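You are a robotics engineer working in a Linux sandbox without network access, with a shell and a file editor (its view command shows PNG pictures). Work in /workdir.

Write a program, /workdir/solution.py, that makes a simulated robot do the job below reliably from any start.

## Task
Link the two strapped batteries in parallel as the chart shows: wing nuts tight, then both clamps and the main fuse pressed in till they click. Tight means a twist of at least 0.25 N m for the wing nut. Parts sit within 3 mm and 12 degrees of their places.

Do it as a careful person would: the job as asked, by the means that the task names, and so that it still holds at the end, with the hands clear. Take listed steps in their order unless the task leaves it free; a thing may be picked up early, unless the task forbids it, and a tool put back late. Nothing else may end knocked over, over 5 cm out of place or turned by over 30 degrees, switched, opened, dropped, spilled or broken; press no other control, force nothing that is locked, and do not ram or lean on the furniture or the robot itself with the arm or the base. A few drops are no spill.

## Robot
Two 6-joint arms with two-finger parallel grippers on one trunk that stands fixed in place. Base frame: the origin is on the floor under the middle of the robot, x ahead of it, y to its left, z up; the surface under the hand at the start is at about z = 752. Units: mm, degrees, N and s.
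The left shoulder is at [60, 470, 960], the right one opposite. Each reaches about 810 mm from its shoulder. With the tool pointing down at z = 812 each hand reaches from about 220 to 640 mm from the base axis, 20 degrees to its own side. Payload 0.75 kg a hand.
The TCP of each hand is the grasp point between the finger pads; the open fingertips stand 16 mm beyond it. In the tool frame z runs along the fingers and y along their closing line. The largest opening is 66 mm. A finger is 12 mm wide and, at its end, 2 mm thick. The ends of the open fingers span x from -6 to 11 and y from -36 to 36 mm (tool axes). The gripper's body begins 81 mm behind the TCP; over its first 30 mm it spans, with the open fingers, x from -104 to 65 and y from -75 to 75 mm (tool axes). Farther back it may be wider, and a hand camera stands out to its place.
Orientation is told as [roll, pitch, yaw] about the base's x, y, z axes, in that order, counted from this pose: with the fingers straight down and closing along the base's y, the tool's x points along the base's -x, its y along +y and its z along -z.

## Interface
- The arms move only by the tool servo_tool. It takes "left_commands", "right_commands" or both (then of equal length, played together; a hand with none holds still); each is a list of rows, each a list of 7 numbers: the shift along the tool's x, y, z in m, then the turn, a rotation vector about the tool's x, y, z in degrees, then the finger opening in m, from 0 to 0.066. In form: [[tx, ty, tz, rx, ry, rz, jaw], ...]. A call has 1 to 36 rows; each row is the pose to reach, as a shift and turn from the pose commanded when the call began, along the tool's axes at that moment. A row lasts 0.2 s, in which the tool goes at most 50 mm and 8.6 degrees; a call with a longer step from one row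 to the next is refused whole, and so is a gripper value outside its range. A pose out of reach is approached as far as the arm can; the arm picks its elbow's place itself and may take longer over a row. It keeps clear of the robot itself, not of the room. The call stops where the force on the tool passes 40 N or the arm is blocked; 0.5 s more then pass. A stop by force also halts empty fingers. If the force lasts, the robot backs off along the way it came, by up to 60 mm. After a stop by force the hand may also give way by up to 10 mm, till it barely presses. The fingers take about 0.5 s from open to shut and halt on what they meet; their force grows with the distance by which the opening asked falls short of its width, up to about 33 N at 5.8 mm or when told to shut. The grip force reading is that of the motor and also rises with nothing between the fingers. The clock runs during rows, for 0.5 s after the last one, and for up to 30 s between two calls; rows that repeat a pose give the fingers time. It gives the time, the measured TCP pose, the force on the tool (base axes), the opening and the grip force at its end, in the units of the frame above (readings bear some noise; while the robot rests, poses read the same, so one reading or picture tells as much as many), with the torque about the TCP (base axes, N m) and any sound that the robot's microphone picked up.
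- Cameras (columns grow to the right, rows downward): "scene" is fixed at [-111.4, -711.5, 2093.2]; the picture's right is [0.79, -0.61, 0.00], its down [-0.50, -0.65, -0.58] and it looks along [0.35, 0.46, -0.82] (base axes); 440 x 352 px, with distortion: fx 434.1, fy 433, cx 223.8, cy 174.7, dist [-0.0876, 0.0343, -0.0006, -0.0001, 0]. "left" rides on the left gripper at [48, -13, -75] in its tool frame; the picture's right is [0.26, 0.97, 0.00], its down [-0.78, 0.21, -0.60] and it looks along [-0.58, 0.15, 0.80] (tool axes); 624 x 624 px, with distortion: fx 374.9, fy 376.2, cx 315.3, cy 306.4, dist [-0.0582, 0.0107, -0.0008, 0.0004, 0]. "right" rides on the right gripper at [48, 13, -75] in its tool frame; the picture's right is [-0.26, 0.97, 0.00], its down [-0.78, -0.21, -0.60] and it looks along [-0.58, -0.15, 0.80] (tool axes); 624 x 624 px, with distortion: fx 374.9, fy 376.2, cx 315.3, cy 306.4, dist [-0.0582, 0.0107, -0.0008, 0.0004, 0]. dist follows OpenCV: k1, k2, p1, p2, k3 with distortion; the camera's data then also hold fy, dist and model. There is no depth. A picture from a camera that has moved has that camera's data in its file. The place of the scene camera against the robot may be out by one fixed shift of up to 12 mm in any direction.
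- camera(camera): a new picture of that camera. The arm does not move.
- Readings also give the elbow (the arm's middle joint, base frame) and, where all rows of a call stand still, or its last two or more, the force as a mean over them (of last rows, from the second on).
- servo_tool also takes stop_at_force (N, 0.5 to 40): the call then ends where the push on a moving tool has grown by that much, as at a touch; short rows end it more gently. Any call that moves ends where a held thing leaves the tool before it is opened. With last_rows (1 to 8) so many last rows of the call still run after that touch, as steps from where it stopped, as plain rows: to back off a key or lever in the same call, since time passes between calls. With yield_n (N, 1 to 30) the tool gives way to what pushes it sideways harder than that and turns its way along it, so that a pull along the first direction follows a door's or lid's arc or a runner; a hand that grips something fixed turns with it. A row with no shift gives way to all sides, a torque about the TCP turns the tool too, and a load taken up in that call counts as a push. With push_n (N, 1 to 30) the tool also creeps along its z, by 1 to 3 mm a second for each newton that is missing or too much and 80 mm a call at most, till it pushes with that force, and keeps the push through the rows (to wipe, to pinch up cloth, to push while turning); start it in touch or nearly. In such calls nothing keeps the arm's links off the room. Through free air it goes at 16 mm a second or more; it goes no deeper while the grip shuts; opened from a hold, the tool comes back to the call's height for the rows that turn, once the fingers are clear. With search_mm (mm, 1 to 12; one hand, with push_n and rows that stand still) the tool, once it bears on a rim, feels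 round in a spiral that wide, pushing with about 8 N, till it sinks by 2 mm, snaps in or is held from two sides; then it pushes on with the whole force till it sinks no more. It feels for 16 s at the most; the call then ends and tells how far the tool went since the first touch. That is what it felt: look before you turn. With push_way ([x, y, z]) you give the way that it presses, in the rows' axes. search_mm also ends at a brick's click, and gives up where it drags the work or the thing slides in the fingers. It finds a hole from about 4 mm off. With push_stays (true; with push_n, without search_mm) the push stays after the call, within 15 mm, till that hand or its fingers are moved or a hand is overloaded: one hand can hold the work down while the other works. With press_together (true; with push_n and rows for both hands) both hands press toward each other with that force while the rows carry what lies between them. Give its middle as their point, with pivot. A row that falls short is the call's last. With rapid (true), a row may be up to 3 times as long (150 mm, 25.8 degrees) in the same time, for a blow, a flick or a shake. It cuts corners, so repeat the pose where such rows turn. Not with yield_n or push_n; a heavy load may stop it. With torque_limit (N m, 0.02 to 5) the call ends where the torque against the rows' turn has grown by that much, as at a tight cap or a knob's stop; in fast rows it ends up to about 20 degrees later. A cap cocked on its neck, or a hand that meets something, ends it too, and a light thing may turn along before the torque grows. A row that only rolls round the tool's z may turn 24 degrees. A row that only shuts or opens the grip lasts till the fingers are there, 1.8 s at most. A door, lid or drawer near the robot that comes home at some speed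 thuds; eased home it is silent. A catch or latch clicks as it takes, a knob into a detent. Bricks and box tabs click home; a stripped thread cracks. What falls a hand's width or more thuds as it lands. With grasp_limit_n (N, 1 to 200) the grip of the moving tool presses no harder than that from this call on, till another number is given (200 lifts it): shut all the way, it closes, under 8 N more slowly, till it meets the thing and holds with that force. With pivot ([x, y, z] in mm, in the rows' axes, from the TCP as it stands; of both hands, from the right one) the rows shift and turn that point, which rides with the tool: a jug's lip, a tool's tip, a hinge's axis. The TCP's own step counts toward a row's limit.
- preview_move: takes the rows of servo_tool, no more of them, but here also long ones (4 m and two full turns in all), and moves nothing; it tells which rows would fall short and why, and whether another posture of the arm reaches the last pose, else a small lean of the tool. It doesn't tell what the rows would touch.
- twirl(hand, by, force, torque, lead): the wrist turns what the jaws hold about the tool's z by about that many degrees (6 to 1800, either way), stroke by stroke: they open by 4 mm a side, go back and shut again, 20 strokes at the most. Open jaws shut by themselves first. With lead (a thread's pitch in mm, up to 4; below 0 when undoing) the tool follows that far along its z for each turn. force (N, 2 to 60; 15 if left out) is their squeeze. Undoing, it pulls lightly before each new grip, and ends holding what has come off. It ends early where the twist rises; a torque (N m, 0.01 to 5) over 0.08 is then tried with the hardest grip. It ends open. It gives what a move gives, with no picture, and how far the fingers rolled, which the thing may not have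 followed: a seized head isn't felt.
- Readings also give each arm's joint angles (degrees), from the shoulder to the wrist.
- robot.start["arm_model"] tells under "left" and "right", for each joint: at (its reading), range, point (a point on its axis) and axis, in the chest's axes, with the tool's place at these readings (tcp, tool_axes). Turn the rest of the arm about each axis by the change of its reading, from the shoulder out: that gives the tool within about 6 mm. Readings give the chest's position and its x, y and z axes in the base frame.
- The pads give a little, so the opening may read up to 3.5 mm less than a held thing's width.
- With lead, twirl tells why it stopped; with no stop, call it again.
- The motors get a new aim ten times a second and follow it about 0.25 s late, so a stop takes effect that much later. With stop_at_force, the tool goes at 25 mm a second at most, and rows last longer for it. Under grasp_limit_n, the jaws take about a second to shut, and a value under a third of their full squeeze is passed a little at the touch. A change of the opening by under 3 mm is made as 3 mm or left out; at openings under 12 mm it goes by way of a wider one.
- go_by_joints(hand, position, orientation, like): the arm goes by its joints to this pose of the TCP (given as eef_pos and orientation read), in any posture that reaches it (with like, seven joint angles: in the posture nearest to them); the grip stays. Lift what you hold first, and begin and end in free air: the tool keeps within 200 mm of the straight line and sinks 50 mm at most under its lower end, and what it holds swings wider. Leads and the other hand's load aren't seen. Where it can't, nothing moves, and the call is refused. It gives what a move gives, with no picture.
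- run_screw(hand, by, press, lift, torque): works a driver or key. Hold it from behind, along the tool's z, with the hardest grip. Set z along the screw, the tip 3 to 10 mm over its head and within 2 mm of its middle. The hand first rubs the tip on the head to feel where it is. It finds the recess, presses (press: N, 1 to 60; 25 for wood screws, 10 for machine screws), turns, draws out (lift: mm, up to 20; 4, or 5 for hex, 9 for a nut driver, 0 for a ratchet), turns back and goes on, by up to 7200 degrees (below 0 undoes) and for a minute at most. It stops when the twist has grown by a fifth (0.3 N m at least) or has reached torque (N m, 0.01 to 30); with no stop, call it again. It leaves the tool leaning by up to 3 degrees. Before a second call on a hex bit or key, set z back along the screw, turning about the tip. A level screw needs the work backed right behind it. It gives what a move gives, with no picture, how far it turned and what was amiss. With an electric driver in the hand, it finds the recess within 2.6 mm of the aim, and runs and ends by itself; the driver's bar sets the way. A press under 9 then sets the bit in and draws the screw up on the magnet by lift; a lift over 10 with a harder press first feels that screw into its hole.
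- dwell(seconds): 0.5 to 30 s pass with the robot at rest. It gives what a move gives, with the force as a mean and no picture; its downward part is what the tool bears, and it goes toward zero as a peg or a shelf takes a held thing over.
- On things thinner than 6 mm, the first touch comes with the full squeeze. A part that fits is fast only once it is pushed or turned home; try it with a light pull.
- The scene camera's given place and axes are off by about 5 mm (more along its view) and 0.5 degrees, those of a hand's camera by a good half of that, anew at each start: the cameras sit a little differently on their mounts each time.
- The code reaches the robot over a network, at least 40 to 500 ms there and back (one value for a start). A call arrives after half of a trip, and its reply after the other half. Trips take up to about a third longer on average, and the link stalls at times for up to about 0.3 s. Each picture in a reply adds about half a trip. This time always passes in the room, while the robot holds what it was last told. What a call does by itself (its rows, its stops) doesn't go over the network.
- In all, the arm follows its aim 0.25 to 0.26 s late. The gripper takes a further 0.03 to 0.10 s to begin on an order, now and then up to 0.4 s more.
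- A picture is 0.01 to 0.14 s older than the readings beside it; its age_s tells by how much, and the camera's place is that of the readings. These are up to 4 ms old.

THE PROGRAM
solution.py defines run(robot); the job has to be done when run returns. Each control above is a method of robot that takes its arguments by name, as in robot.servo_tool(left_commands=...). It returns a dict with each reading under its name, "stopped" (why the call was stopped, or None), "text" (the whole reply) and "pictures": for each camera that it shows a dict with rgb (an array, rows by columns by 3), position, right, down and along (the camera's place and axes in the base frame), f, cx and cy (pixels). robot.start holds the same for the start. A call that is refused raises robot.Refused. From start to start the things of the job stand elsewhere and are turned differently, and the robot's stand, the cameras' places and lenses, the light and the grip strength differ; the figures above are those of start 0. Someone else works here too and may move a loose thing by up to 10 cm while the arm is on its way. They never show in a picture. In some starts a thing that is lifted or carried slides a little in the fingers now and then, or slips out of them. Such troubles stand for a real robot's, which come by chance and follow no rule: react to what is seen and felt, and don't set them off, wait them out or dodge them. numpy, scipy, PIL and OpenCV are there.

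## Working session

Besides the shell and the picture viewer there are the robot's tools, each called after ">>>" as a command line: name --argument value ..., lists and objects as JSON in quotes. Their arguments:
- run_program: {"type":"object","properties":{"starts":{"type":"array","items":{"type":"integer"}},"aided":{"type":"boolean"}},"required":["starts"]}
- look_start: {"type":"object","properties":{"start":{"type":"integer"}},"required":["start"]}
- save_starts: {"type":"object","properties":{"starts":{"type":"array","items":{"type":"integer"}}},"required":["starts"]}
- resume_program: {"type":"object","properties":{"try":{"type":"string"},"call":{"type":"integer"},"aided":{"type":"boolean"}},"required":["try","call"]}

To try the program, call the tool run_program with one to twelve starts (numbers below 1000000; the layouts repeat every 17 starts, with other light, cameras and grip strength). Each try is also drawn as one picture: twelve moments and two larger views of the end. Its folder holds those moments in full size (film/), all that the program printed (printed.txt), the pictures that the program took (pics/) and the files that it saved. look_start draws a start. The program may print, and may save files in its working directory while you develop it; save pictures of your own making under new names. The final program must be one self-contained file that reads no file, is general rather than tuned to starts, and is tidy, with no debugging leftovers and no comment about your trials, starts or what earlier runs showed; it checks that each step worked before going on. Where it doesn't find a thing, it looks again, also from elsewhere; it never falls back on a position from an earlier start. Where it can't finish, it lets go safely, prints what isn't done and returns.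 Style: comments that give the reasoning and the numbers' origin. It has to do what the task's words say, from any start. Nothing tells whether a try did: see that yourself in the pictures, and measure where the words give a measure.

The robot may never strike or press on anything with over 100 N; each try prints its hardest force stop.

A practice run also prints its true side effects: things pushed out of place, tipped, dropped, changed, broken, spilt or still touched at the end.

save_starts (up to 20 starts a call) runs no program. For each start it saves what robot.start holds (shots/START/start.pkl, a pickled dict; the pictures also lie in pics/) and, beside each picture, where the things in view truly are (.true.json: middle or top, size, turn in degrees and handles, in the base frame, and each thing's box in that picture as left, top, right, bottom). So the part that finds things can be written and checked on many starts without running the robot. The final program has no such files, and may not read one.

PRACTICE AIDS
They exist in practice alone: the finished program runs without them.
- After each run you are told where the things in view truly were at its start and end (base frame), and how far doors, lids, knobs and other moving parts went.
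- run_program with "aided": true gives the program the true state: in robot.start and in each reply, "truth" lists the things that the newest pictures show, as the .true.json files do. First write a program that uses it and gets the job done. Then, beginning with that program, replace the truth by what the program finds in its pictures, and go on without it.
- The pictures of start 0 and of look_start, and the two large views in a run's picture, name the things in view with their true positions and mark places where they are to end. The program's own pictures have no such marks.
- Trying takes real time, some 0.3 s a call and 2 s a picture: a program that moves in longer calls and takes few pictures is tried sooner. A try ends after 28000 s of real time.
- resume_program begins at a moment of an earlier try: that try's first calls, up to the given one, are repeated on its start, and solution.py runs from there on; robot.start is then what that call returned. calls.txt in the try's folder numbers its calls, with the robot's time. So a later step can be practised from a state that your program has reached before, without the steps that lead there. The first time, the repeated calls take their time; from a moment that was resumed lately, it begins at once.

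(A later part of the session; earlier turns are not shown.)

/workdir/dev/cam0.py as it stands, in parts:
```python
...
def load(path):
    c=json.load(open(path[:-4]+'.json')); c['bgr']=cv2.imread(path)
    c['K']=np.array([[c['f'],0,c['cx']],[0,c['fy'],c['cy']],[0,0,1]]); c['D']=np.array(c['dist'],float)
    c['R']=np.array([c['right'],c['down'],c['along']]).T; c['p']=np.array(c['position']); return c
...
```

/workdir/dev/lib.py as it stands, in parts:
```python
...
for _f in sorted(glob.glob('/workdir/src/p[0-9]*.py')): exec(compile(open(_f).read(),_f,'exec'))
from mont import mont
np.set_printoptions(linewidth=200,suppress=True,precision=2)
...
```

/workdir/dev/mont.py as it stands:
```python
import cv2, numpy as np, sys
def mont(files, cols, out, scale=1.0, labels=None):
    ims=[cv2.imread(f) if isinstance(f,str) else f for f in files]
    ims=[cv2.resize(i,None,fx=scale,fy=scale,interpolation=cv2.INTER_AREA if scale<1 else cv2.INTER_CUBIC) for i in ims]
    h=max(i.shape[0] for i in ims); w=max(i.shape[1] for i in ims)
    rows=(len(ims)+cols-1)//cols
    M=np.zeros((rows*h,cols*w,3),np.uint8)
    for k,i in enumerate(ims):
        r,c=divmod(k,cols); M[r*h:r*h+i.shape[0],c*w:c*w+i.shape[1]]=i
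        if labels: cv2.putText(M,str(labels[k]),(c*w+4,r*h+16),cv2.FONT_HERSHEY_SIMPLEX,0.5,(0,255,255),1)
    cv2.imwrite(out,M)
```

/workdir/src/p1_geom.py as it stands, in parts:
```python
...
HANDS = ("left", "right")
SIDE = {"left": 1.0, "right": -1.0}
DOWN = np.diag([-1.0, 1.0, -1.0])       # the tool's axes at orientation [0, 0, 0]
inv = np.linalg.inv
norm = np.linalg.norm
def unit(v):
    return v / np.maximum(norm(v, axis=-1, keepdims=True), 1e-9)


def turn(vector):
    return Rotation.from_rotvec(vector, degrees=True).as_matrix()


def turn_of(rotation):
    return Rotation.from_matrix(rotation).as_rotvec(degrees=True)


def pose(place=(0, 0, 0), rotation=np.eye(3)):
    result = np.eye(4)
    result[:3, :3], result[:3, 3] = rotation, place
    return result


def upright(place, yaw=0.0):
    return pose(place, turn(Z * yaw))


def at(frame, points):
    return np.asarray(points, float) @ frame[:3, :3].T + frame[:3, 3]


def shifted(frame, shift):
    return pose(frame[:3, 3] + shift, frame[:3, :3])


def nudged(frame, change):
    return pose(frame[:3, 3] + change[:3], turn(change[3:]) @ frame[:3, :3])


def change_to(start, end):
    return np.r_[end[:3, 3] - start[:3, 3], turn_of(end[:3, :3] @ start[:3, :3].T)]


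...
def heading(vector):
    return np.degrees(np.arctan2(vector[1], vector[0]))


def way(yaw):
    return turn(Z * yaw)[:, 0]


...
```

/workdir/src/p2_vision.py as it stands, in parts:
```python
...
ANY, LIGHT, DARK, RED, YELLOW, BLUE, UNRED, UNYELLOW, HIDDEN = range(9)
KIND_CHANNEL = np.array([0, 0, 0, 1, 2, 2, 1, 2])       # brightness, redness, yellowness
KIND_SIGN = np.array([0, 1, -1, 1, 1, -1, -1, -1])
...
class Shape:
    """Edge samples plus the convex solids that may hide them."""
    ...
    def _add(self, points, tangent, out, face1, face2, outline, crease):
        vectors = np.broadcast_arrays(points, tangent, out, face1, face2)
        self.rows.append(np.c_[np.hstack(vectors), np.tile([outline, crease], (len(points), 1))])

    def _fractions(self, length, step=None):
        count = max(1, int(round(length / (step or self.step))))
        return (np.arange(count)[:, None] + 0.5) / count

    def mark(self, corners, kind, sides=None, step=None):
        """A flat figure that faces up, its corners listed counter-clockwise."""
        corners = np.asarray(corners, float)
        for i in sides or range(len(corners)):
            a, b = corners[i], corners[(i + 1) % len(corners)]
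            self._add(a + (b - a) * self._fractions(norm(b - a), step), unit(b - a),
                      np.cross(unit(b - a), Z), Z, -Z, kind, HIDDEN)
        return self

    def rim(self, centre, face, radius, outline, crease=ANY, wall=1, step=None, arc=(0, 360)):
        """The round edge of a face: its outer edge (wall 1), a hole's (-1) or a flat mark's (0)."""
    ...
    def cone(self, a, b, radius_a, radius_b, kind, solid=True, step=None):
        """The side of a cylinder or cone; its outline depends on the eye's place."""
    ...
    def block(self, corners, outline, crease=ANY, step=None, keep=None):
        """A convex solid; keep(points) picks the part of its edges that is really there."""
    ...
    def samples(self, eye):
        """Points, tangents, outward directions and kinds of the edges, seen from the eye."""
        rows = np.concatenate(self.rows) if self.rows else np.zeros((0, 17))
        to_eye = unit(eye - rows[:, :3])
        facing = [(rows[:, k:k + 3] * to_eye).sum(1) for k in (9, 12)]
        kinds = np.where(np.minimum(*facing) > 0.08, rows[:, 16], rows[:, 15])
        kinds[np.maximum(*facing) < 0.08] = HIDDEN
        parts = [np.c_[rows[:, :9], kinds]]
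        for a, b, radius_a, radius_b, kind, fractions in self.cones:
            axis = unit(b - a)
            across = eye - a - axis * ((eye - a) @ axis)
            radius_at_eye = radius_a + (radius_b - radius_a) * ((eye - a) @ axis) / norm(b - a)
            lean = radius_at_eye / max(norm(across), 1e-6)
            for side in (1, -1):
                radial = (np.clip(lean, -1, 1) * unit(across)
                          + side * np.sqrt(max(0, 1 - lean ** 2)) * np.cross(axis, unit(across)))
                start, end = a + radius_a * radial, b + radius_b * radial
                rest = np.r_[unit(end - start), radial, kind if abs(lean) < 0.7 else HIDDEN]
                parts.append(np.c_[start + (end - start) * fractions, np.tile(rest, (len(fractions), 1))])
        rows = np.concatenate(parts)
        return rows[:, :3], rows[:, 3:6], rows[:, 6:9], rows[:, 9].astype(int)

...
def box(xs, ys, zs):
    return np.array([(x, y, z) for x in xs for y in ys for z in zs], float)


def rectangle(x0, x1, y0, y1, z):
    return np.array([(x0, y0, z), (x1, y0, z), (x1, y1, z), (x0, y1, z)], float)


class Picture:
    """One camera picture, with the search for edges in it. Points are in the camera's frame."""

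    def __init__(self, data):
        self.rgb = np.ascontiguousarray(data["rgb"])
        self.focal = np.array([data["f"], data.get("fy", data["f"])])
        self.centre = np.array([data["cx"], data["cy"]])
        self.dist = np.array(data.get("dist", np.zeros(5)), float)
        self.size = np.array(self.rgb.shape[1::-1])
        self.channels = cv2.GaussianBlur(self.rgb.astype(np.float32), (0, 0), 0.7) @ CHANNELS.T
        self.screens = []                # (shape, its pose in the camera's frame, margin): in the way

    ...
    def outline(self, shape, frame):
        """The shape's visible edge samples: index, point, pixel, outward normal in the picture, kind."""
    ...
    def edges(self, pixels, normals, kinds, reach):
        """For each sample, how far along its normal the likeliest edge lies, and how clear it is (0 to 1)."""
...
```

```bash
cd /workdir
cat >> src/p2_vision.py <<'E'

    def slopes(self, blur):
        """The channels' gradients at this blur, as shares of the brightness."""
        if blur not in self._slopes:
            smooth = cv2.GaussianBlur(self.channels, (0, 0), blur)
            level = cv2.GaussianBlur(self.channels[..., :1], (0, 0), 2 * blur)[..., None] + 25
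            self._slopes[blur] = np.stack([2 * blur * np.gradient(smooth, axis=k) / level for k in (1, 0)], -1)
        return self._slopes[blur]

    def _motion(self, frame, points):
        """How the points' pixels move with each of the six changes of the pose."""
        placed = at(frame, points)
        moves = [np.tile(axis, (len(points), 1)) for axis in np.eye(3)]
        moves += [np.cross(np.radians(axis), placed - frame[:3, 3]) for axis in np.eye(3)]
        return (self.pixels(placed + 0.01 * np.array(moves)) - self.pixels(placed)).transpose(1, 2, 0) / 0.01

    def candidates(self, shape, guess, covariance, keep):
        """Likely poses near the guess, from random tries on the blurred picture, and how near they are (px)."""
        _, points, pixels, normals, kinds = self.outline(shape, guess)
        if len(points) < 8:
            return [], 0
        some = np.linspace(0, len(points) - 1, min(len(points), 90)).astype(int)
        points, pixels, normals, kinds = points[some], pixels[some], normals[some], kinds[some]
        root = np.linalg.cholesky(covariance + 1e-9 * np.eye(6))
        motion = self._motion(guess, points) @ root
        doubt = np.median(norm(np.einsum("ni,nik->nk", normals, motion), axis=1))
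        if doubt < 2:
            return [guess], 2 + 1.5 * doubt
        blur = 1.5 if doubt < 12 else 2.5
        slopes = self.slopes(blur)
        random = np.random.default_rng(0)

        def merit(tries):
            moved = pixels + (tries @ motion.reshape(-1, 6).T).reshape(len(tries), -1, 2)
            u, v = np.clip(np.rint(moved), 0, self.size - 1).astype(int).transpose(2, 0, 1)
            slope = slopes[v, u, KIND_CHANNEL[kinds]]
            fall = -(slope * normals).sum(-1)
            fall = np.where(KIND_SIGN[kinds] == 0, abs(fall), fall * KIND_SIGN[kinds])
            askew = abs(slope[..., 0] * normals[:, 1] - slope[..., 1] * normals[:, 0])
            return np.sqrt(np.clip((fall - askew) / 0.2, 0, 1)).mean(1) - 0.003 * (tries ** 2).sum(1)

        tries = 1.2 * random.standard_normal((int(np.clip(25 * doubt ** 2, 600, 9000)), 6))
        best = tries[np.argsort(-merit(tries))[:24]]
        for scatter in (0.25, 0.15, 0.08):
            near = best[:, None] + scatter * random.standard_normal((len(best), 50, 6))
            near[:, 0] = best
            best = near[np.arange(len(best)), merit(near.reshape(-1, 6)).reshape(len(best), -1).argmax(1)]
        chosen = []
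        for one in best[np.argsort(-merit(best))]:
            if all(norm(motion @ (one - other), axis=1).mean() > 2 * blur for other in chosen):
                chosen.append(one)
        return [nudged(guess, root @ one) for one in chosen[:keep]], 2.5 * blur

    def refine(self, shape, frame, guess, covariance, reach):
        """Pulls the pose onto the edges. Gives it with its information matrix and the edges' support."""
        prior = inv(covariance + 1e-9 * np.eye(6))
        for reach in (reach, max(0.6 * reach, 2.5), 2.5, 2.0):
            _, points, pixels, normals, kinds = self.outline(shape, frame)
            if len(points) < 8:
                return Match(frame, np.zeros((6, 6)), 0.0, 0.0)
            offsets, clear = self.edges(pixels, normals, kinds, reach)
            motion = np.einsum("ni,nik->nk", normals, self._motion(frame, points))
            step = np.zeros(6)
            for softness in (1.0, 0.5, 0.3, 0.3):
                # Neighbouring samples err together: each counts for 0.7 px, and 80 of them at most.
                weights = clear / (1 + ((offsets - motion @ step) / (softness * reach)) ** 2) ** 2
                weights *= min(1, 80 / len(points)) / 0.7 ** 2
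                information = motion.T @ (motion * weights[:, None])
                step = np.linalg.solve(information + prior,
                                       motion.T @ (weights * offsets) + prior @ change_to(frame, guess))
            frame = nudged(frame, step)
        support = clear * np.exp(-((offsets - motion @ step) / 1.3) ** 2)
        return Match(frame, information, support.mean(), support.sum())

    def match(self, shape, guesses, covariance, keep=3):
        """The shape's best pose near any of the guesses."""
        best = Match(guesses[0], np.zeros((6, 6)), 0.0, 0.0)
        for guess in guesses:
            starts, reach = self.candidates(shape, guess, covariance, keep)
            for start in starts:
                found = self.refine(shape, start, guess, covariance, reach)
                if found.share * np.sqrt(found.count) > best.share * np.sqrt(best.count):
                    best = found
        return best
E
python3 - <<'E'
import re
s=open('/workdir/src/p2_vision.py').read()
s=s.replace('''class Picture:''','''# A fitted pose; share is the part of the visible edge samples that found their edge, count their number.
Match = namedtuple("Match", "pose information share count")


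class Picture:''').replace('''        self.screens = []  ''','''        self._slopes = {}
        self.screens = []  ''')
open('/workdir/src/p2_vision.py','w').write(s)
s=open('/workdir/src/p1_geom.py').read()
s='from collections import namedtuple\n\n'+s
s+='''

def in_axes(covariance, rotation):
    """The covariance of a pose change, given along the rotation's axes, in the outer frame's."""
    both = np.kron(np.eye(2), rotation)
    return both @ covariance @ both.T


def carried(covariance, offset):
    """The covariance of a pose change, told about a point this far from its origin."""
    lever = np.eye(6)
    lever[:3, 3:] = np.cross(np.radians(np.eye(3)), offset).T
    return lever @ covariance @ lever.T


def spread(*sigmas):
    return np.diag(np.square(sigmas, dtype=float))


# ------------------------------------------------------------------ the arms' kinematics
# Lengths and joint ranges from robot.start["arm_model"]; the joint that never moves is left out.

UPPER_ARM, FOREARM, WRIST_TO_TCP = np.array([60.0, 0.0, 300.0]), 300.0, 199.7
FULL_REACH = norm(UPPER_ARM) + FOREARM
JOINT_LOW = np.array([-175, -104, 2, -175, -105, -175])
JOINT_HIGH = np.array([175, 70, 178, 175, 126, 175])


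def shoulder(hand):
    return np.array([60.0, 470.0 * SIDE[hand], 960.0])


def _about_y(angle):
    return np.array([[np.cos(angle), 0, np.sin(angle)], [0, 1, 0], [-np.sin(angle), 0, np.cos(angle)]])


def _about_z(angle):
    return np.array([[np.cos(angle), -np.sin(angle), 0], [np.sin(angle), np.cos(angle), 0], [0, 0, 1]])


def forward(hand, joints):
    q, sense = np.radians(joints), -SIDE[hand]
    upper = _about_z(sense * q[0]) @ _about_y(q[1])
    lower = upper @ _about_y(q[2])
    tool = lower @ _about_z(sense * q[3]) @ _about_y(q[4]) @ _about_z(sense * q[5])
    return pose(shoulder(hand) + upper @ UPPER_ARM + lower[:, 2] * FOREARM + tool[:, 2] * WRIST_TO_TCP, tool)


def stretch(hand, tool):
    """The distance from the shoulder to the wrist."""
    return norm(tool[:3, 3] - tool[:3, 2] * WRIST_TO_TCP - shoulder(hand))


def backward(hand, tool):
    """The joints for a pose, elbow up; beyond the reach, those of the stretched arm."""
    wrist = tool[:3, 3] - tool[:3, 2] * WRIST_TO_TCP - shoulder(hand)
    upper, crank, sense = norm(UPPER_ARM), np.arctan2(UPPER_ARM[0], UPPER_ARM[2]), -SIDE[hand]
    bend = np.arccos(np.clip((wrist @ wrist - upper ** 2 - FOREARM ** 2) / (2 * upper * FOREARM), -1, 1))
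    swing = np.arctan2(wrist[1], wrist[0])
    lean = (np.arctan2(norm(wrist[:2]), wrist[2]) - crank
            - np.arctan2(FOREARM * np.sin(bend), upper + FOREARM * np.cos(bend)))
    rest = (_about_z(swing) @ _about_y(lean + bend + crank)).T @ tool[:3, :3]
    return np.degrees([sense * swing, lean, bend + crank, sense * np.arctan2(rest[1, 2], rest[0, 2]),
                       np.arccos(np.clip(rest[2, 2], -1, 1)), sense * np.arctan2(rest[2, 1], -rest[2, 0])])


def aimed(place, yaw=0.0, tilt=0.0, toward=None):
    """A tool pose: fingers down, turned by yaw, then leant so that they point out toward a heading."""
    lean = turn(np.cross(way(yaw if toward is None else toward), Z) * tilt)
    return pose(place, lean @ turn(Z * yaw) @ DOWN)
'''
open('/workdir/src/p1_geom.py','w').write(s)
E
cat > src/p3_models.py <<'E'


# ------------------------------------------------------------------ the things' shapes (mm)
# Sizes were measured from calibrated close-up pictures of the parts.

# The battery pair's frame: between the four studs, level with the washers' tops; the + end is at -x.
STUD_X, POST_X, TERMINAL_Y = 135.0, 75.0, 100.0
STUD_HEIGHT, POST_HEIGHT = 13.0, 17.0
TABLE_BELOW_WASHERS = 178.0


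def battery_shape():
    shape = Shape(4.0)
    long, half = 13.8, 3.3
    plus = np.array([(long, -half), (long, half), (half, half)])
    plus = np.concatenate([plus @ turn(Z * -90 * k)[:2, :2] for k in range(4)])
    for y in (TERMINAL_Y, -TERMINAL_Y):
        for end in (1, -1):
            stud, post = np.array([end * STUD_X, y, 0]), np.array([end * POST_X, y, 0])
            shape.rim(stud, Z, 10.72, YELLOW, wall=0, step=2.5)
            shape.cone(stud, stud + Z * 11.8, 4.04, 4.04, UNYELLOW, step=2.5)
            shape.cone(post, post + Z * 16, 7.9, 7.9, HIDDEN).rim(post + Z * 16, Z, 7.9, LIGHT, LIGHT, step=2.5)
        shape.mark(rectangle(-141, -64.5, y - 15.2, y + 15.2, -0.25), RED, [0, 2])
        shape.mark(rectangle(-149.9, -55.5, y - 6, y + 6, -0.25), RED, [1, 3])
        shape.mark(np.c_[plus + [-STUD_X, y + 55], np.full(12, -1.7)], RED, step=3)
        shape.mark(rectangle(STUD_X - 3.45, STUD_X + 3.45, y + 41.1, y + 68.9, -1.7), LIGHT, step=3)
        shape.mark(rectangle(-12.5, 13.1, y - 70, y + 70, 11), BLUE, [1, 3], step=8)
    return shape


FINGER_TIP_Z = 16.0
FINGER_TIP_X = (0.0, 10.0)


def finger_shape(opening):
    """Both fingers in the tool's frame. Their inner faces lean, so that the tips meet first."""
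    shape = Shape()
    far, near = (np.array([x, 0, FINGER_TIP_Z]) for x in FINGER_TIP_X)
    far_root, near_root = far + [-14.7, 4.0, -40], near + [8.0, 18.1, -40]
    wedge = np.array([far, near, far + 2.6 * (far_root - far), near + 1.5 * (near_root - near),
                      near + [9.2, 5.6, -56], far + [-38, 45, -104], near + [9, 45, -104], near + [9, 10, -104]])
    bulge = box((0, near[0] + 12), (6, 42), (-40, -85))
    for mirror in ([1, 1, 1], [1, -1, 1]):
        def put(points):
            return (points + Y * opening / 2) * mirror
        for a, b, out in ((far, near, Z), (far, far_root, -X - Y), (near + 0.3 * Y, near_root, X + Y)):
            shape.line(put(a + 0.05 * (b - a)), put(b - 0.05 * (b - a)), out * mirror, DARK, step=2.0)
        shape.block(put(wedge), HIDDEN, HIDDEN).block(put(bulge), HIDDEN, HIDDEN)
    return shape


BATTERIES = battery_shape()
E
python3 - <<'E'
s=open('/workdir/src/p2_vision.py').read()
s=s.replace('''    def mark(self''','''    def line(self, a, b, out, kind, step=None):
        """An edge that shows from every side."""
        a, b = np.asarray(a, float), np.asarray(b, float)
        self._add(a + (b - a) * self._fractions(norm(b - a), step), unit(b - a), out, 0 * Z, 0 * Z, kind, kind)
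        return self

    def mark(self''').replace("kinds[np.maximum(*facing) < 0.08] = HIDDEN","kinds[(np.maximum(*facing) < 0.08) & rows[:, 9:12].any(1)] = HIDDEN")
open('/workdir/src/p2_vision.py','w').write(s)
E
cat > src/p4_calib.py <<'E'


# ------------------------------------------------------------------ calibration
# The motors read each joint with a fixed error (degrees at the wrist), and each hand camera sits a
# few mm off its given place. A Kalman filter learns both, with the batteries' pose, from every
# picture that shows the batteries or the fingers.

ARM_NOISE = spread(0.5, 0.5, 0.5, 0.12, 0.12, 0.12)     # what fixed errors leave unexplained


class Calibration:
    JOINTS = {"left": slice(0, 6), "right": slice(12, 18)}
    MOUNT = {"left": slice(6, 12), "right": slice(18, 24)}
    BANK = slice(24, 28)                                # x, y, z and yaw of the battery pair

    def __init__(self, mounts):
        self.given_mounts = mounts
        # The task puts the batteries' tray at about z = 752; they are 166 mm high.
        self.state = np.r_[np.zeros(24), 450.0, 0.0, 918.0, 0.0]
        arm = [0.6, 0.7, 0.9, 2.5, 2.5, 2.5, 2.5, 2.5, 2.5, 0.35, 0.35, 0.35]
        self.covariance = spread(*arm, *arm, 150, 150, 3, 5)

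    def true_tool(self, hand, read, joints, state=None):
        errors = (self.state if state is None else state)[self.JOINTS[hand]]
        return forward(hand, joints + errors) @ inv(forward(hand, joints)) @ read

    def read_tool(self, hand, tool):
        """What the motors read when the tool truly has this pose."""
        joints = backward(hand, tool)
        return forward(hand, joints - self.state[self.JOINTS[hand]]) @ inv(forward(hand, joints)) @ tool

    def mount(self, hand, state=None):
        return nudged(self.given_mounts[hand], (self.state if state is None else state)[self.MOUNT[hand]])

    def bank(self, state=None):
        x, y, z, yaw = (self.state if state is None else state)[self.BANK]
        return upright((x, y, z), yaw)

    def _slope(self, model, state):
        frame = model(state)
        steps = 1e-3 * np.eye(len(state))
        return frame, np.array([change_to(frame, model(state + step)) for step in steps]).T / 1e-3

    def expect(self, model):
        """The pose that model(state) gives, with its covariance."""
        frame, slope = self._slope(model, self.state)
        return frame, slope @ self.covariance @ slope.T

    def learn(self, model, match, noise):
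        """Takes in a measured pose, unless it lies far outside what is known (6 sigma)."""
        weight = match.information @ inv(np.eye(6) + noise @ match.information)
        known, state = inv(self.covariance), self.state
        for _ in range(3):
            frame, slope = self._slope(model, state)
            total = known + slope.T @ weight @ slope
            miss = change_to(frame, match.pose)
            step = np.linalg.solve(total, slope.T @ weight @ miss + known @ (self.state - state))
            state, miss = state + step, miss - slope @ step
        surprise = miss @ weight @ miss + (state - self.state) @ known @ (state - self.state)
        if surprise < 36:
            self.state, self.covariance = state, inv(total)
        return surprise < 36


class View(Picture):
    """A hand camera's picture, placed in the base frame by the calibration."""

    def __init__(self, data, calibration, hand, read, joints, opening):
        super().__init__(data)
        self.calibration, self.hand, self.read, self.joints = calibration, hand, read, joints
        self.fingers = finger_shape(opening)
        self._place()

    def _camera(self, state=None):
        return (self.calibration.true_tool(self.hand, self.read, self.joints, state)
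                @ self.calibration.mount(self.hand, state))

    def _place(self):
        self.tool = self.calibration.true_tool(self.hand, self.read, self.joints)
        self.camera = self._camera()
        self.screens[:1] = [(self.fingers, inv(self.calibration.mount(self.hand)), 1.0)]

    def learn_fingers(self):
        """Measures the camera's seat on the fingers' outline; that needs a light ground behind them."""
        def model(state):
            return inv(self.calibration.mount(self.hand, state))
        guess, covariance = self.calibration.expect(model)
        noise = spread(0.2, 0.2, 0.3, 0.5, 0.5, 0.5)
        screens, self.screens = self.screens, []
        found = self.match(self.fingers, [guess], covariance + noise)
        self.screens = screens
        learnt = found.share > 0.5 and self.calibration.learn(model, found, noise)
        self._place()
        return learnt

    def _bank_model(self, state):
        return inv(self._camera(state)) @ self.calibration.bank(state)

    def bank_match(self, start=None):
        guess, covariance = self.calibration.expect(self._bank_model)
        covariance = covariance + 4 * carried(ARM_NOISE, guess[:3, 3])
        if start is not None:
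            return self.refine(BATTERIES, self.refine(BATTERIES, start, guess, covariance, 16).pose,
                               guess, covariance, 6)
        return self.match(BATTERIES, [guess], covariance)

    def learn_bank(self, found=None):
        found = found or self.bank_match()
        learnt = (found.share > 0.45 and found.count > 20 and self.calibration.learn(
            self._bank_model, found, carried(ARM_NOISE, found.pose[:3, 3])))
        self._place()
        return learnt

    def find(self, shape, guesses, covariance, keep=3):
        """Fits a shape near guesses in the base frame; the match's pose is in the base frame too."""
        back = inv(self.camera)
        found = self.match(shape, [back @ guess for guess in guesses], in_axes(covariance, back[:3, :3]), keep)
        return found._replace(pose=self.camera @ found.pose,
                              information=in_axes(found.information, self.camera[:3, :3]))

    def on_level(self, pixels, height):
        """Where the rays through these pixels meet a level plane."""
        rays = self.rays(pixels) @ self.camera[:3, :3].T
        return self.camera[:3, 3] + rays * (height - self.camera[2, 3]) / np.minimum(rays[:, 2:], -1e-3)

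    def colour_masks(self):
        """Red and yellow pixels, judged by hue so that the light's strength doesn't matter."""
        r, g, b = cv2.GaussianBlur(self.rgb.astype(np.float32), (0, 0), 1.0).transpose(2, 0, 1)
        red = (r > 1.55 * g + 8) & (g - b < 0.25 * (r - b))
        yellow = (g > 1.4 * b + 8) & (r > 0.95 * g) & (r < 1.6 * g)
        return red, yellow

    def first_bank_match(self):
        """Finds the batteries anywhere in the picture by their two brass washers on red plates."""
        red, yellow = self.colour_masks()
        count, _, stats, centres = cv2.connectedComponentsWithStats(yellow.astype(np.uint8))
        washers = []
        for (left, top, width, height, area), centre in zip(stats[1:], centres[1:]):
            around = np.s_[max(0, top - 8):top + height + 8, max(0, left - 8):left + width + 8]
            if area > 50 and red[around].mean() > 0.15:
                washers.append(self.on_level(centre, self.calibration.bank()[2, 3])[0])
        best = None
        for left in washers:
            for right in washers:
                yaw = heading(left - right) - 90
                if abs(norm(left - right) - 2 * TERMINAL_Y) < 35 and abs(yaw) < 30:
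                    start = upright((left + right) / 2 + way(yaw) * STUD_X, yaw)
                    # A camera that is not yet calibrated misjudges the distance; the washers' spacing tells it.
                    start = inv(self.camera) @ start
                    middle = at(start, -X * STUD_X)
                    found = self.bank_match(shifted(start, middle * (2 * TERMINAL_Y / norm(left - right) - 1)))
                    if best is None or found.count > best.count:
                        best = found
        return best
E
cat > src/p5_motion.py <<'E'


# ------------------------------------------------------------------ moving the arms

class Trouble(Exception):
    """A step didn't work out."""


def read_pose(reply, hand):
    rotation = Rotation.from_euler("xyz", reply[hand + "_orientation"], degrees=True).as_matrix()
    return pose(reply[hand + "_eef_pos"], rotation @ DOWN)


def camera_pose(picture):
    axes = np.array([picture["right"], picture["down"], picture["along"]]).T
    return pose(picture["position"], Rotation.from_matrix(axes).as_matrix())


def between(start, end, fraction):
    return nudged(start, fraction * change_to(start, end))


class Rig:
    """The robot with its latest readings and its calibration."""

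    def __init__(self, robot):
        self.robot = robot
        self.reply = robot.start
        self.calibration = Calibration({
            hand: inv(read_pose(robot.start, hand)) @ camera_pose(robot.start["pictures"][hand]) for hand in HANDS})
        self.left, self.right = Arm(self, "left"), Arm(self, "right")

    def call(self, name, **arguments):
        try:
            self.reply = getattr(self.robot, name)(**arguments)
        except self.robot.Refused as refusal:
            raise Trouble(f"the robot refused a move: {refusal}") from refusal
        return self.reply

    def play(self, paths, **options):
        """Sends {arm: [(commanded pose, opening)]} in calls of up to 36 rows. Gives why it stopped, or None."""
        length = max(len(path) for path in paths.values())
        paths = {arm: path + path[-1:] * (length - len(path)) for arm, path in paths.items()}
        for first in range(0, length, 36):
            rows = {arm.hand + "_commands": [arm.row(*step) for step in path[first:first + 36]]
                    for arm, path in paths.items()}
            stopped = self.call("servo_tool", **rows, **options)["stopped"]
            for arm, path in paths.items():
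                arm.commanded, arm.jaw = path[first:first + 36][-1]
                # After a stop, or a call that steers by itself, the command is near where the arm is.
                lost = stopped or "push_n" in options or "yield_n" in options
                if lost or norm(change_to(arm.commanded, arm.read)[:3]) > 18:
                    arm.commanded = arm.read
            if stopped:
                return stopped
        return None


class Arm:
    """One arm. Poses are true ones (calibrated), apart from read and commanded, which are the motors'."""

    def __init__(self, rig, hand):
        self.rig, self.hand, self.side = rig, hand, SIDE[hand]
        self.commanded, self.jaw = self.read, min(self.opening, 66.0)

    @property
    def read(self):
        return read_pose(self.rig.reply, self.hand)

    @property
    def joints(self):
        return np.delete(np.array(self.rig.reply[self.hand + "_joint angles"], float), 2)

    @property
    def opening(self):
        return self.rig.reply[self.hand + "_gripper_width"]

    @property
    def force(self):
        return np.array(self.rig.reply[self.hand + "_contact_force"], float)

    @property
    def tool(self):
        return self.rig.calibration.true_tool(self.hand, self.read, self.joints)

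    def look(self):
        picture = self.rig.robot.camera(camera=self.hand)["pictures"][self.hand]
        return View(picture, self.rig.calibration, self.hand, self.read, self.joints, self.opening)

    def row(self, command, jaw):
        step = inv(self.commanded) @ command
        return [float(v) for v in (*step[:3, 3] / 1000, *turn_of(step[:3, :3]), np.clip(jaw, 0, 66) / 1000)]

    def steps(self, commands, jaw=None, speed=40.0, spin=8.0):
        """Rows through these commanded poses, of at most speed mm and spin degrees each."""
        path, last = [], self.commanded
        for command in commands:
            change = change_to(last, command)
            roll = abs(change[3:] @ last[:3, 2])
            # A row that only rolls about the tool's z may turn nearly three times as far.
            only_rolls = norm(change[:3]) < 1e-3 and norm(change[3:]) - roll < 1e-6
            count = max(1, norm(change[:3]) / speed, norm(change[3:]) / (spin if only_rolls else min(spin, 8.0)))
            count = int(np.ceil(count - 1e-6))
            path += [(between(last, command, k / count), self.jaw if jaw is None else jaw)
                     for k in range(1, count + 1)]
            last = command
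        return path

    def path(self, targets, **how):
        return self.steps([self.rig.calibration.read_tool(self.hand, target) for target in targets], **how)

    def go(self, *targets, jaw=None, speed=40.0, **options):
        return self.rig.play({self: self.path(targets, jaw=jaw, speed=speed)}, **options)

    def correction(self, target):
        """The command that takes the tool from where it truly is to the target, keeping the present lag."""
        return nudged(self.commanded, change_to(self.tool, target))

    def nudge(self, target, jaw=None, speed=40.0, **options):
        return self.rig.play({self: self.steps([self.correction(target)], jaw, speed)}, **options)

    def settle(self, target, point=(5.0, 0.0, 12.0), tolerance=0.8, tries=5):
        """Corrects sag and friction until a point of the tool is at its place. Gives the miss."""
        for attempt in range(tries + 1):
            miss = at(target, point) - at(self.tool, point)
            if norm(miss) < tolerance and (attempt or norm(change_to(self.tool, target)[3:]) < 1) or attempt == tries:
                return miss
            self.nudge(target if attempt < 2 else shifted(self.tool, miss))

    def grip(self, jaw, **options):
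        return self.rig.play({self: [(self.commanded, jaw)]}, **options)
E
cat > dev/t_first.py <<'E'
from lib import *
for i in range(17):
    d=pickle.load(open(f'shots/{i}/start.pkl','rb'))
    class R: start=d
    rig=Rig(R);c=rig.calibration;out=[]
    for a in(rig.left,rig.right):
        v=View(d['pictures'][a.hand],c,a.hand,a.read,a.joints,a.opening)
        red,yellow=v.colour_masks();n,_,st,ce=cv2.connectedComponentsWithStats(yellow.astype(np.uint8));best=None
        for (l,t,w,h,ar),cc in zip(st[1:],ce[1:]):
            if ar>50 and red[max(0,t-8):t+h+8,max(0,l-8):l+w+8].mean()>.15:
                p=v.on_level(cc,918)[0];m=v.bank_match(inv(v.camera)@upright(p+[135,-100*a.side,0]))
                if best is None or m.count>best.count: best=m
        if best: out.append((round(best.share,2),int(best.count),v.learn_bank(best)))
    print(i,out,c.state[24:],np.sqrt(np.diag(c.covariance))[24:],c.state[:6],c.state[12:18])
E
python3 dev/t_first.py
```

```text
0 [(np.float64(0.95), 239, np.True_), (np.float64(0.94), 228, np.True_)] [419.76  73.65 919.08   0.35] [3.43 3.65 2.43 1.08] [ 0.12  0.47  0.36 -3.    0.26  1.69] [ 0.01  0.47  0.23 -0.45 -1.08  1.94]
1 [(np.float64(0.92), 264, np.True_), (np.float64(0.91), 204, np.True_)] [472.26  22.6  919.58  -0.87] [3.38 4.82 2.44 1.13] [ 0.25  0.41  0.57 -4.38 -0.53  0.07] [-0.32  0.23  0.09  1.98 -0.68  1.98]
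2 [(np.float64(0.87), 245, np.True_), (np.float64(0.92), 237, np.True_)] [454.66 -74.55 919.39   1.85] [3.37 4.02 2.46 1.17] [ 0.33  0.1   0.6   0.29  2.47 -4.15] [-0.61 -0.1   0.18  3.15  2.19 -1.39]
3 [(np.float64(0.94), 269, np.True_), (np.float64(0.5), 122, np.True_)] [462.79 -90.57 918.66  -3.11] [3.48 4.75 2.53 1.1 ] [ 0.58  0.02  0.1   0.55 -0.82 -1.92] [-0.39  0.33  0.05 -1.66 -0.1   1.84]
4 [(np.float64(0.9), 240, np.True_), (np.float64(0.39), 78, np.False_)] [509.6   58.42 918.27  -0.86] [7.   9.75 2.73 2.28] [0.   0.18 0.26 2.3  1.01 0.05] [0. 0. 0. 0. 0. 0.]
5 [(np.float64(0.94), 355, np.True_), (np.float64(0.92), 229, np.True_)] [425.06  63.6  918.94  -2.  ] [3.41 3.78 2.44 1.11] [ 0.14 -0.16 -0.1   1.58 -3.11 -2.24] [-0.11  0.01  0.05 -0.95  0.   -1.38]
6 [(np.float64(0.93), 248, np.True_), (np.float64(0.93), 231, np.True_)] [424.55  72.12 919.19  -0.21] [3.36 3.7  2.46 1.14] [ 0.51  0.51  0.4  -3.07 -1.68 -1.93] [ 0.03  0.34 -0.01 -0.33 -1.45 -0.46]
7 [(np.float64(0.94), 265, np.True_), (np.float64(0.93), 228, np.True_)] [419.91  71.81 919.82   1.47] [3.4  3.73 2.44 0.98] [-0.51  0.31  0.33  2.25 -0.27  2.73] [ 0.29 -0.04  0.15 -0.31 -1.77 -0.94]
8 [(np.float64(0.89), 310, np.True_), (np.float64(0.92), 137, np.True_)] [463.27 119.8  919.62   0.19] [3.4  4.09 2.42 0.95] [-0.59 -0.51  0.08  2.32  1.68  1.79] [-0.43 -0.14  0.4   2.11  0.69  0.72]
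9 [(np.float64(0.93), 189, np.True_), (np.float64(0.95), 238, np.True_)] [415.7   68.96 919.52  -1.12] [3.47 3.37 2.48 1.01] [-0.4  -0.03  0.37  1.98  0.36 -1.61] [-0.19 -0.27  0.06  4.14  0.66 -1.25]
10 [(np.float64(0.95), 270, np.True_), (np.float64(0.46), 81, np.True_)] [457.04 107.88 918.79  -3.1 ] [3.38 4.22 2.54 0.97] [-0.16  0.16  0.12  3.49  0.94 -0.36] [ 0.33  0.24  0.42  0.16  0.94 -3.16]
11 [(np.float64(0.89), 138, np.True_), (np.float64(0.93), 246, np.True_)] [468.82 -83.16 919.29  -1.25] [3.34 4.18 2.48 1.02] [ 0.02  0.18  0.32 -1.5  -0.4  -0.14] [-0.13  0.11  0.17  1.   -0.1   0.1 ]
12 [(np.float64(0.91), 313, np.True_), (np.float64(0.87), 228, np.True_)] [471.17  22.16 921.48  -1.47] [3.42 4.65 2.43 1.18] [-0.37 -0.59  0.2   0.26 -0.65  1.28] [-0.88 -0.1   0.37  3.82 -2.74  2.64]
13 [(np.float64(0.95), 228, np.True_), (np.float64(0.9), 190, np.True_)] [473.04  19.55 918.64  -0.95] [3.35 4.26 2.45 1.01] [ 0.13  0.4   0.3  -2.11 -1.42 -0.26] [ 0.13 -0.01 -0.19  0.87 -0.63 -0.81]
14 [(np.float64(0.91), 333, np.True_)] [465.97 100.75 919.45  -2.63] [6.3  8.69 2.72 2.31] [-0.02  0.31  0.36  4.78 -2.56  0.41] [0. 0. 0. 0. 0. 0.]
15 [(np.float64(0.91), 260, np.True_), (np.float64(0.84), 192, np.True_)] [523.54  71.18 919.6   -0.16] [3.36 5.08 2.48 1.17] [-0.05  0.57  0.42 -3.56  0.03  0.52] [ 0.37  0.28  0.14  0.09 -1.96 -1.45]
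16 [(np.float64(0.52), 125, np.True_), (np.float64(0.88), 248, np.True_)] [395.92 -16.25 918.5    2.73] [3.54 4.17 2.51 1.23] [-0.42  0.16  0.22 -0.11  2.89  0.51] [ 0.37  0.22  0.55  2.81  1.78 -1.66]
```

```bash
cd /workdir
cat > dev/harness.py <<'E'
import builtins,time,traceback,copyreg,io
from lib import *
import lib
class Proxy:
    def __init__(s,robot,n):
        s._r=robot;s.n=n;s.start=robot.start;s.Refused=robot.Refused;s.log=[];s.job=None;s.truth=robot.start.get('truth');s.rec('start',None,robot.start)
    def rec(s,name,args,rep):
        r={k:v for k,v in rep.items() if k!='pictures'}
        r['pictures']={c:{k:v for k,v in p.items() if k!='rgb'} for c,p in rep.get('pictures',{}).items()}
        for c,p in rep.get('pictures',{}).items(): cv2.imwrite(f'im_{s.n:03d}_{c}.png',p['rgb'][...,::-1])
        s.log.append((s.n,name,args,r));s.truth=rep.get('truth') or s.truth
        with open('log2.pkl','ab') as f: pickle.dump(s.log[-1],f)
    def save(s):
        if s.job is None: return
        class Pk(pickle.Pickler):
            def persistent_id(p,o):
                if o is s: return 'robot'
                if isinstance(o,Picture) or (isinstance(o,np.ndarray) and o.size>50000): return 'none'
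        with open('states.pkl','ab') as f:
            b=io.BytesIO();Pk(b).dump(s.job);pickle.dump((s.n,b.getvalue()),f)
    def __getattr__(s,name):
        def f(**a):
            s.save()
            try: rep=getattr(s._r,name)(**a)
            except s.Refused as e: print('REFUSED',name,e);raise
            s.n+=1;s.rec(name,a,rep)
            extra=[l for l in rep['text'].split('\n') if not l.startswith(('left_','right_','time','chest','left joints','right joints','taken'))]
            if extra or rep.get('stopped'): print('  <',name,'stopped',rep.get('stopped'),extra)
            return rep
        return f
    def things(s,name): return [t for t in s.truth if t['name']==name]
def records(path):
    with open(path,'rb') as f:
        while True:
            try: yield pickle.load(f)
            except EOFError: return
def loadstate(run,call,robot=None):
    class Up(pickle.Unpickler):
        def persistent_load(p,i): return robot if i=='robot' else None
    return Up(io.BytesIO([b for n,b in records(run+'/states.pkl') if n==call][-1])).load()
def launch(robot,main,run=None,call=0):
    out=open('out.txt','w');P=builtins.print;t0=time.time()
    r=Proxy(robot,call)
    def pr(*a,**k): P(f'[{r.n} t{r.job.rig.reply["time"] if r.job else 0:.0f}]',*a,file=out,flush=True)
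    builtins.print=pr
    try:
        r.job=loadstate('/workdir/runs/'+run,call,r) if run else Job(r)
        main(r.job,r)
    except Exception: P(traceback.format_exc(),file=out,flush=True);P('EXCEPTION')
    finally: r.save();pr('real',round(time.time()-t0));builtins.print=P
def views(run,calls=None):
    """rebuild Views of a run from its saved states"""
    run=glob.glob(f'/workdir/runs/{run}*')[0];St=dict(records(run+'/states.pkl'))
    class Up(pickle.Unpickler):
        def persistent_load(p,i): return None
    for n,name,a,r in records(run+'/log2.pkl'):
        if name=='camera' and a['camera']!='scene' and (calls is None or n in calls):
            job=Up(io.BytesIO(St[n-1])).load();h=a['camera'];arm=getattr(job.rig,h)
            v=View({**r['pictures'][h],'rgb':cv2.imread(f'{run}/im_{n:03d}_{h}.png')[...,::-1]},job.rig.calibration,h,arm.read,arm.joints,arm.opening)
            v.n=n;v.job=job;v.truth=r.get('truth');v.opening=arm.opening;yield v
E
python3 - <<'E'
s=open('/workdir/dev/lib.py').read()
s=s.replace("from mont import mont","from mont import mont",1)
open('/workdir/dev/lib.py','w').write(s)
E
cat > dev/use.sh <<'E'
#!/bin/bash
# use.sh EXP [RUN CALL]
R=None; [ -n "$2" ] && R="'$(basename $(ls -d /workdir/runs/$2*))'"
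cat > /workdir/solution.py <<F
import sys; sys.path.insert(0,'/workdir/dev')
from harness import *
$(cat /workdir/dev/$1.py)
def run(robot): launch(robot,main,$R,${3:-0})
F
E
chmod +x dev/use.sh
cat > dev/show.py <<'E'
# show.py RUN [calls...] [-c u,v,half] [-s scale] [-n cols]
import sys,glob,cv2,numpy as np; sys.path.insert(0,'/workdir/dev')
from mont import mont
a=sys.argv[1:];o={}
while len(a)>2 and a[-2] in('-c','-s','-n'): o[a[-2]]=a[-1];a=a[:-2]
run=sorted(glob.glob('/workdir/runs/*'))[-1] if a[0]=='last' else glob.glob(f'/workdir/runs/{a[0]}*')[0]
F=sorted(glob.glob(run+'/im_*.png'),key=lambda f:int(f.split('im_')[1].split('_')[0]))
num=lambda f:int(f.split('im_')[1].split('_')[0])
if a[1:]:
    S=set()
    for x in a[1:]: S|=set(range(int(x.split('-')[0]),int(x.split('-')[-1])+1))
    F=[f for f in F if num(f) in S]
ims=[]
for f in F:
    im=cv2.imread(f);im=(255*(im/255.)**.75).astype(np.uint8)
    if 'scene' not in f:
        im=cv2.rotate(im,cv2.ROTATE_180)
        if '-c' in o: u,v,h=map(int,o['-c'].split(','));im=im[max(0,v-h):v+h,max(0,u-h):u+h]
    ims.append(im)
mont(ims,int(o.get('-n',min(4,len(ims)))),'/workdir/view/a.png',float(o.get('-s',.6)),[f.split('im_')[1][:-4] for f in F])
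E
cat > src/p6_job.py <<'E'


# ------------------------------------------------------------------ the job

TRAVEL_Z = 1030.0


class Job:
    def __init__(self, robot):
        self.rig = Rig(robot)
        self.left, self.right = self.rig.left, self.rig.right

    @property
    def bank(self):
        return self.rig.calibration.bank()

    @property
    def table(self):
        return self.bank[2, 3] - TABLE_BELOW_WASHERS

    def park_pose(self, arm):
        return aimed((330, 430 * arm.side, 1070), yaw=0, tilt=0)

    def calibrate(self):
        self.rig.play({arm: arm.path([self.park_pose(arm)], jaw=66) for arm in (self.left, self.right)})
        for arm in (self.left, self.right):
            view = arm.look()
            print('fingers', view.learn_fingers(), self.rig.calibration.state[Calibration.MOUNT[arm.hand]])
        for arm in (self.left, self.right):
            for y in (10, -70, 100):
                arm.go(aimed((285, y, 1130), yaw=-15 * arm.side, tilt=12))
                view = arm.look()
                found = view.first_bank_match()
                print('first', found and found[2:])
                if found and found.share > 0.7 and view.learn_bank(found):
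                    break
            else:
                raise Trouble("the batteries were not found")
            s = arm.side
            for place, yaw, tilt, toward in (((-150, 110 * s, 130), -70 * s, 0, 0), ((-170, 90 * s, 90), 50 * s, 15, 50 * s),
                                             ((0, 130 * s, 90), -10 * s, 30, -35 * s), ((-160, 100 * s, 70), -15 * s, 5, 0)):
                arm.go(aimed(at(self.bank, place), yaw, tilt, toward))
                view = arm.look()
                found = view.bank_match()
                print('bank', round(found.share, 2), int(found.count), view.learn_bank(found), self.rig.calibration.state[24:], self.rig.calibration.state[Calibration.JOINTS[arm.hand]])
            arm.go(self.park_pose(arm))
        print(self.rig.calibration.state, np.sqrt(np.diag(self.rig.calibration.covariance)))
E
cat > dev/e1.py <<'E'
def main(job,r):
    job.calibrate()
    a=job.right
    a.go(aimed((330,-380,950),60));a.look()
    lug=min(r.things('red ring lug'),key=lambda t:t['centre'][1]);print(lug)
    p=np.array(lug['centre'])+way(lug['yaw'])*12;p[2]=740+1.5
    def T(p,yaw,dz=0,tilt=0): 
        t=aimed((0,0,0),yaw,tilt);return shifted(t,p+Z*dz-t[:3,:3]@[5,0,16])
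    a.go(T(p,lug['yaw'],40),jaw=30);print(a.settle(T(p,lug['yaw'],40)));a.look().learn_fingers()
    a.nudge(T(p,lug['yaw'],15));print(a.settle(T(p,lug['yaw'],15)));a.look()
    a.nudge(T(p,lug['yaw'],3));print(a.settle(T(p,lug['yaw'],0)),a.force);a.look()
    a.grip(0);print(a.opening,a.rig.reply['right_grasp_force']);a.look()
    for dz in(30,100,230):
        a.go(T(p,lug['yaw'],dz));a.look();r.camera(camera='scene');print(a.tool[:3,3],[(t['centre'],t['yaw'],t['tilt']) for t in r.things('red ring lug')])
E
dev/use.sh e1
```

```text
(no output)
```

>>> run_program --starts '[0]' --aided true

```text
start 0: the program ran to its end; ended at 58 s after 59 calls; force stops 0; side effects: twin red lug1 is still touched; picture: runs/007_start0/film.png
truly, at the start (base frame, mm): red ring lug middle [266.0, -259.0, 746.0], turned -95.0 degrees; red ring lug middle [331.0, -409.0, 746.0], turned 141.0 degrees; black ring lug middle [315.0, 541.0, 746.0], turned -69.0 degrees; black ring lug middle [296.0, 379.0, 746.0], turned 55.0 degrees; wing nut middle [365.0, -215.0, 751.0], turned -33.0 degrees; wing nut middle [363.0, -319.0, 751.0], turned 14.0 degrees; red push-on clamp middle [630.0, -429.0, 752.0], turned 174.0 degrees; wing nut middle [411.0, 356.0, 751.0], turned -22.0 degrees; wing nut middle [363.0, 401.0, 751.0], turned 5.0 degrees; black push-on clamp middle [607.0, 566.0, 752.0], turned 5.0 degrees; main fuse middle [583.0, 501.0, 759.0], turned -3.0 degrees; red link middle [275.0, -344.0, 745.0]
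truly, at the end (base frame, mm): red ring lug middle [265.0, -268.0, 928.0], turned -95.0 degrees; red ring lug middle [330.0, -410.0, 970.0], turned 142.0 degrees; black ring lug middle [315.0, 541.0, 746.0], turned -69.0 degrees; black ring lug middle [296.0, 379.0, 746.0], turned 55.0 degrees; wing nut middle [365.0, -215.0, 751.0], turned -33.0 degrees; wing nut middle [363.0, -319.0, 751.0], turned 14.0 degrees; red push-on clamp middle [630.0, -429.0, 752.0], turned 174.0 degrees; wing nut middle [411.0, 356.0, 751.0], turned -22.0 degrees; wing nut middle [363.0, 401.0, 751.0], turned 5.0 degrees; black push-on clamp middle [607.0, 566.0, 752.0], turned 5.0 degrees; main fuse middle [583.0, 501.0, 759.0], turned -3.0 degrees; red link middle [274.0, -347.0, 959.0]; red feed middle [491.0, -332.0, 745.0]; black link middle [331.0, 457.0, 745.0]; black feed middle [497.0, 467.0, 745.0]; fuse rest middle [583.0, 499.0, 746.0], turned -3.0 degrees
```

```bash
cd /workdir; cat > dev/o.sh <<'E'
#!/bin/bash
R=$(ls -d /workdir/runs/${1}*|tail -1); echo $R; cut -c1-${2:-230} $R/out.txt | awk '{$1=$1};1'
E
chmod +x dev/o.sh; dev/o.sh; python3 dev/show.py last 28-99 -s 0.6
```

```text
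/workdir/runs/007_start0
[2 t3] fingers True [-1.15 -0.34 2.44 0. 0.03 -0.14]
[3 t3] fingers True [-2.26 -0.13 2.49 0.03 -0.04 0.11]
[4 t3] < servo_tool stopped None ['left hand out of reach, approached as far as the arm can: row 11 (row 11: the arm is stretched; short by 5.0 mm and 0.0 degrees)']
[5 t6] first (np.float64(0.9169825442735836), np.float64(349.37034936823534))
[7 t8] bank 0.89 352 True [423.19 74.23 923.74 0.2 ] [ 0. 0.86 -1.38 -3.02 1.59 1.12]
[9 t12] bank 0.87 93 True [422.81 75.95 922.97 0.78] [ 0. 0.75 -1.08 -3.01 1.65 1.71]
[11 t15] bank 0.92 112 True [423.91 77.67 923.61 0.93] [-0.11 0.58 -1. -3.1 1.71 1.7 ]
[13 t16] bank 0.86 261 True [423.88 77.57 923.77 0.93] [-0.1 0.56 -1.01 -3.11 1.69 1.7 ]
[15 t19] < servo_tool stopped None ['right hand out of reach, approached as far as the arm can: row 12 (row 12: the arm is stretched; short by 24.0 mm and 1.0 degrees)']
[16 t22] first (np.float64(0.9039071564393923), np.float64(327.21439063106004))
[18 t24] bank 0.89 346 True [419.14 71.97 922.36 0.22] [ 0.43 0.3 -0.47 -0.45 -0.37 2.33]
[20 t28] bank 0.9 83 True [417.86 71.01 922.52 0.02] [ 0.57 0.11 -0.23 -0.43 -0.19 2.69]
[22 t30] bank 0.92 102 True [418.77 71.59 922.12 0.16] [ 0.47 0.24 -0.4 -0.46 -0.21 2.43]
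[24 t32] bank 0.88 233 True [418.83 71.53 922.04 0.17] [ 0.44 0.26 -0.42 -0.43 -0.19 2.41]
[25 t35] [ 0.73 0.79 -0.97 -3.12 1.44 1.79 -1.3 -0.27 2.79 0.13 -0.09 -0.18 0.44 0.26 -0.42 -0.43 -0.19 2.41 -2.48 -0.13 2.69 -0.01 -0.12 0.15 418.83 71.53 922.04 0.17] [0.12 0.15 0.18 0.1 0.
[27 t37] {'name': 'red ring lug', 'centre': [331.0, -409.0, 746.0], 'size': [62.0, 21.0, 13.0], 'yaw': 141.0, 'tilt': 0, 'foot_top_z': [740.0, 753.0]}
[33 t44] [-0.64 -0.63 -1.24]
[40 t49] [2.66 1.07 0.61]
[47 t53] [ 0.06 -0.6 0.28] [-0.6 -1.4 -0.5]
[49 t54] 10.8 32.5
[53 t55] [ 317.14 -394.69 780.6 ] [([329.0, -407.0, 770.0], 141.0, 1)]
[56 t56] [ 314.19 -395.2 851.18] [([326.0, -407.0, 841.0], 142.0, 1)]
[59 t58] [ 318.09 -397.11 981.31] [([265.0, -268.0, 928.0], -95.0, 25), ([330.0, -410.0, 970.0], 142.0, 1)]
[59 t58] real 123
```

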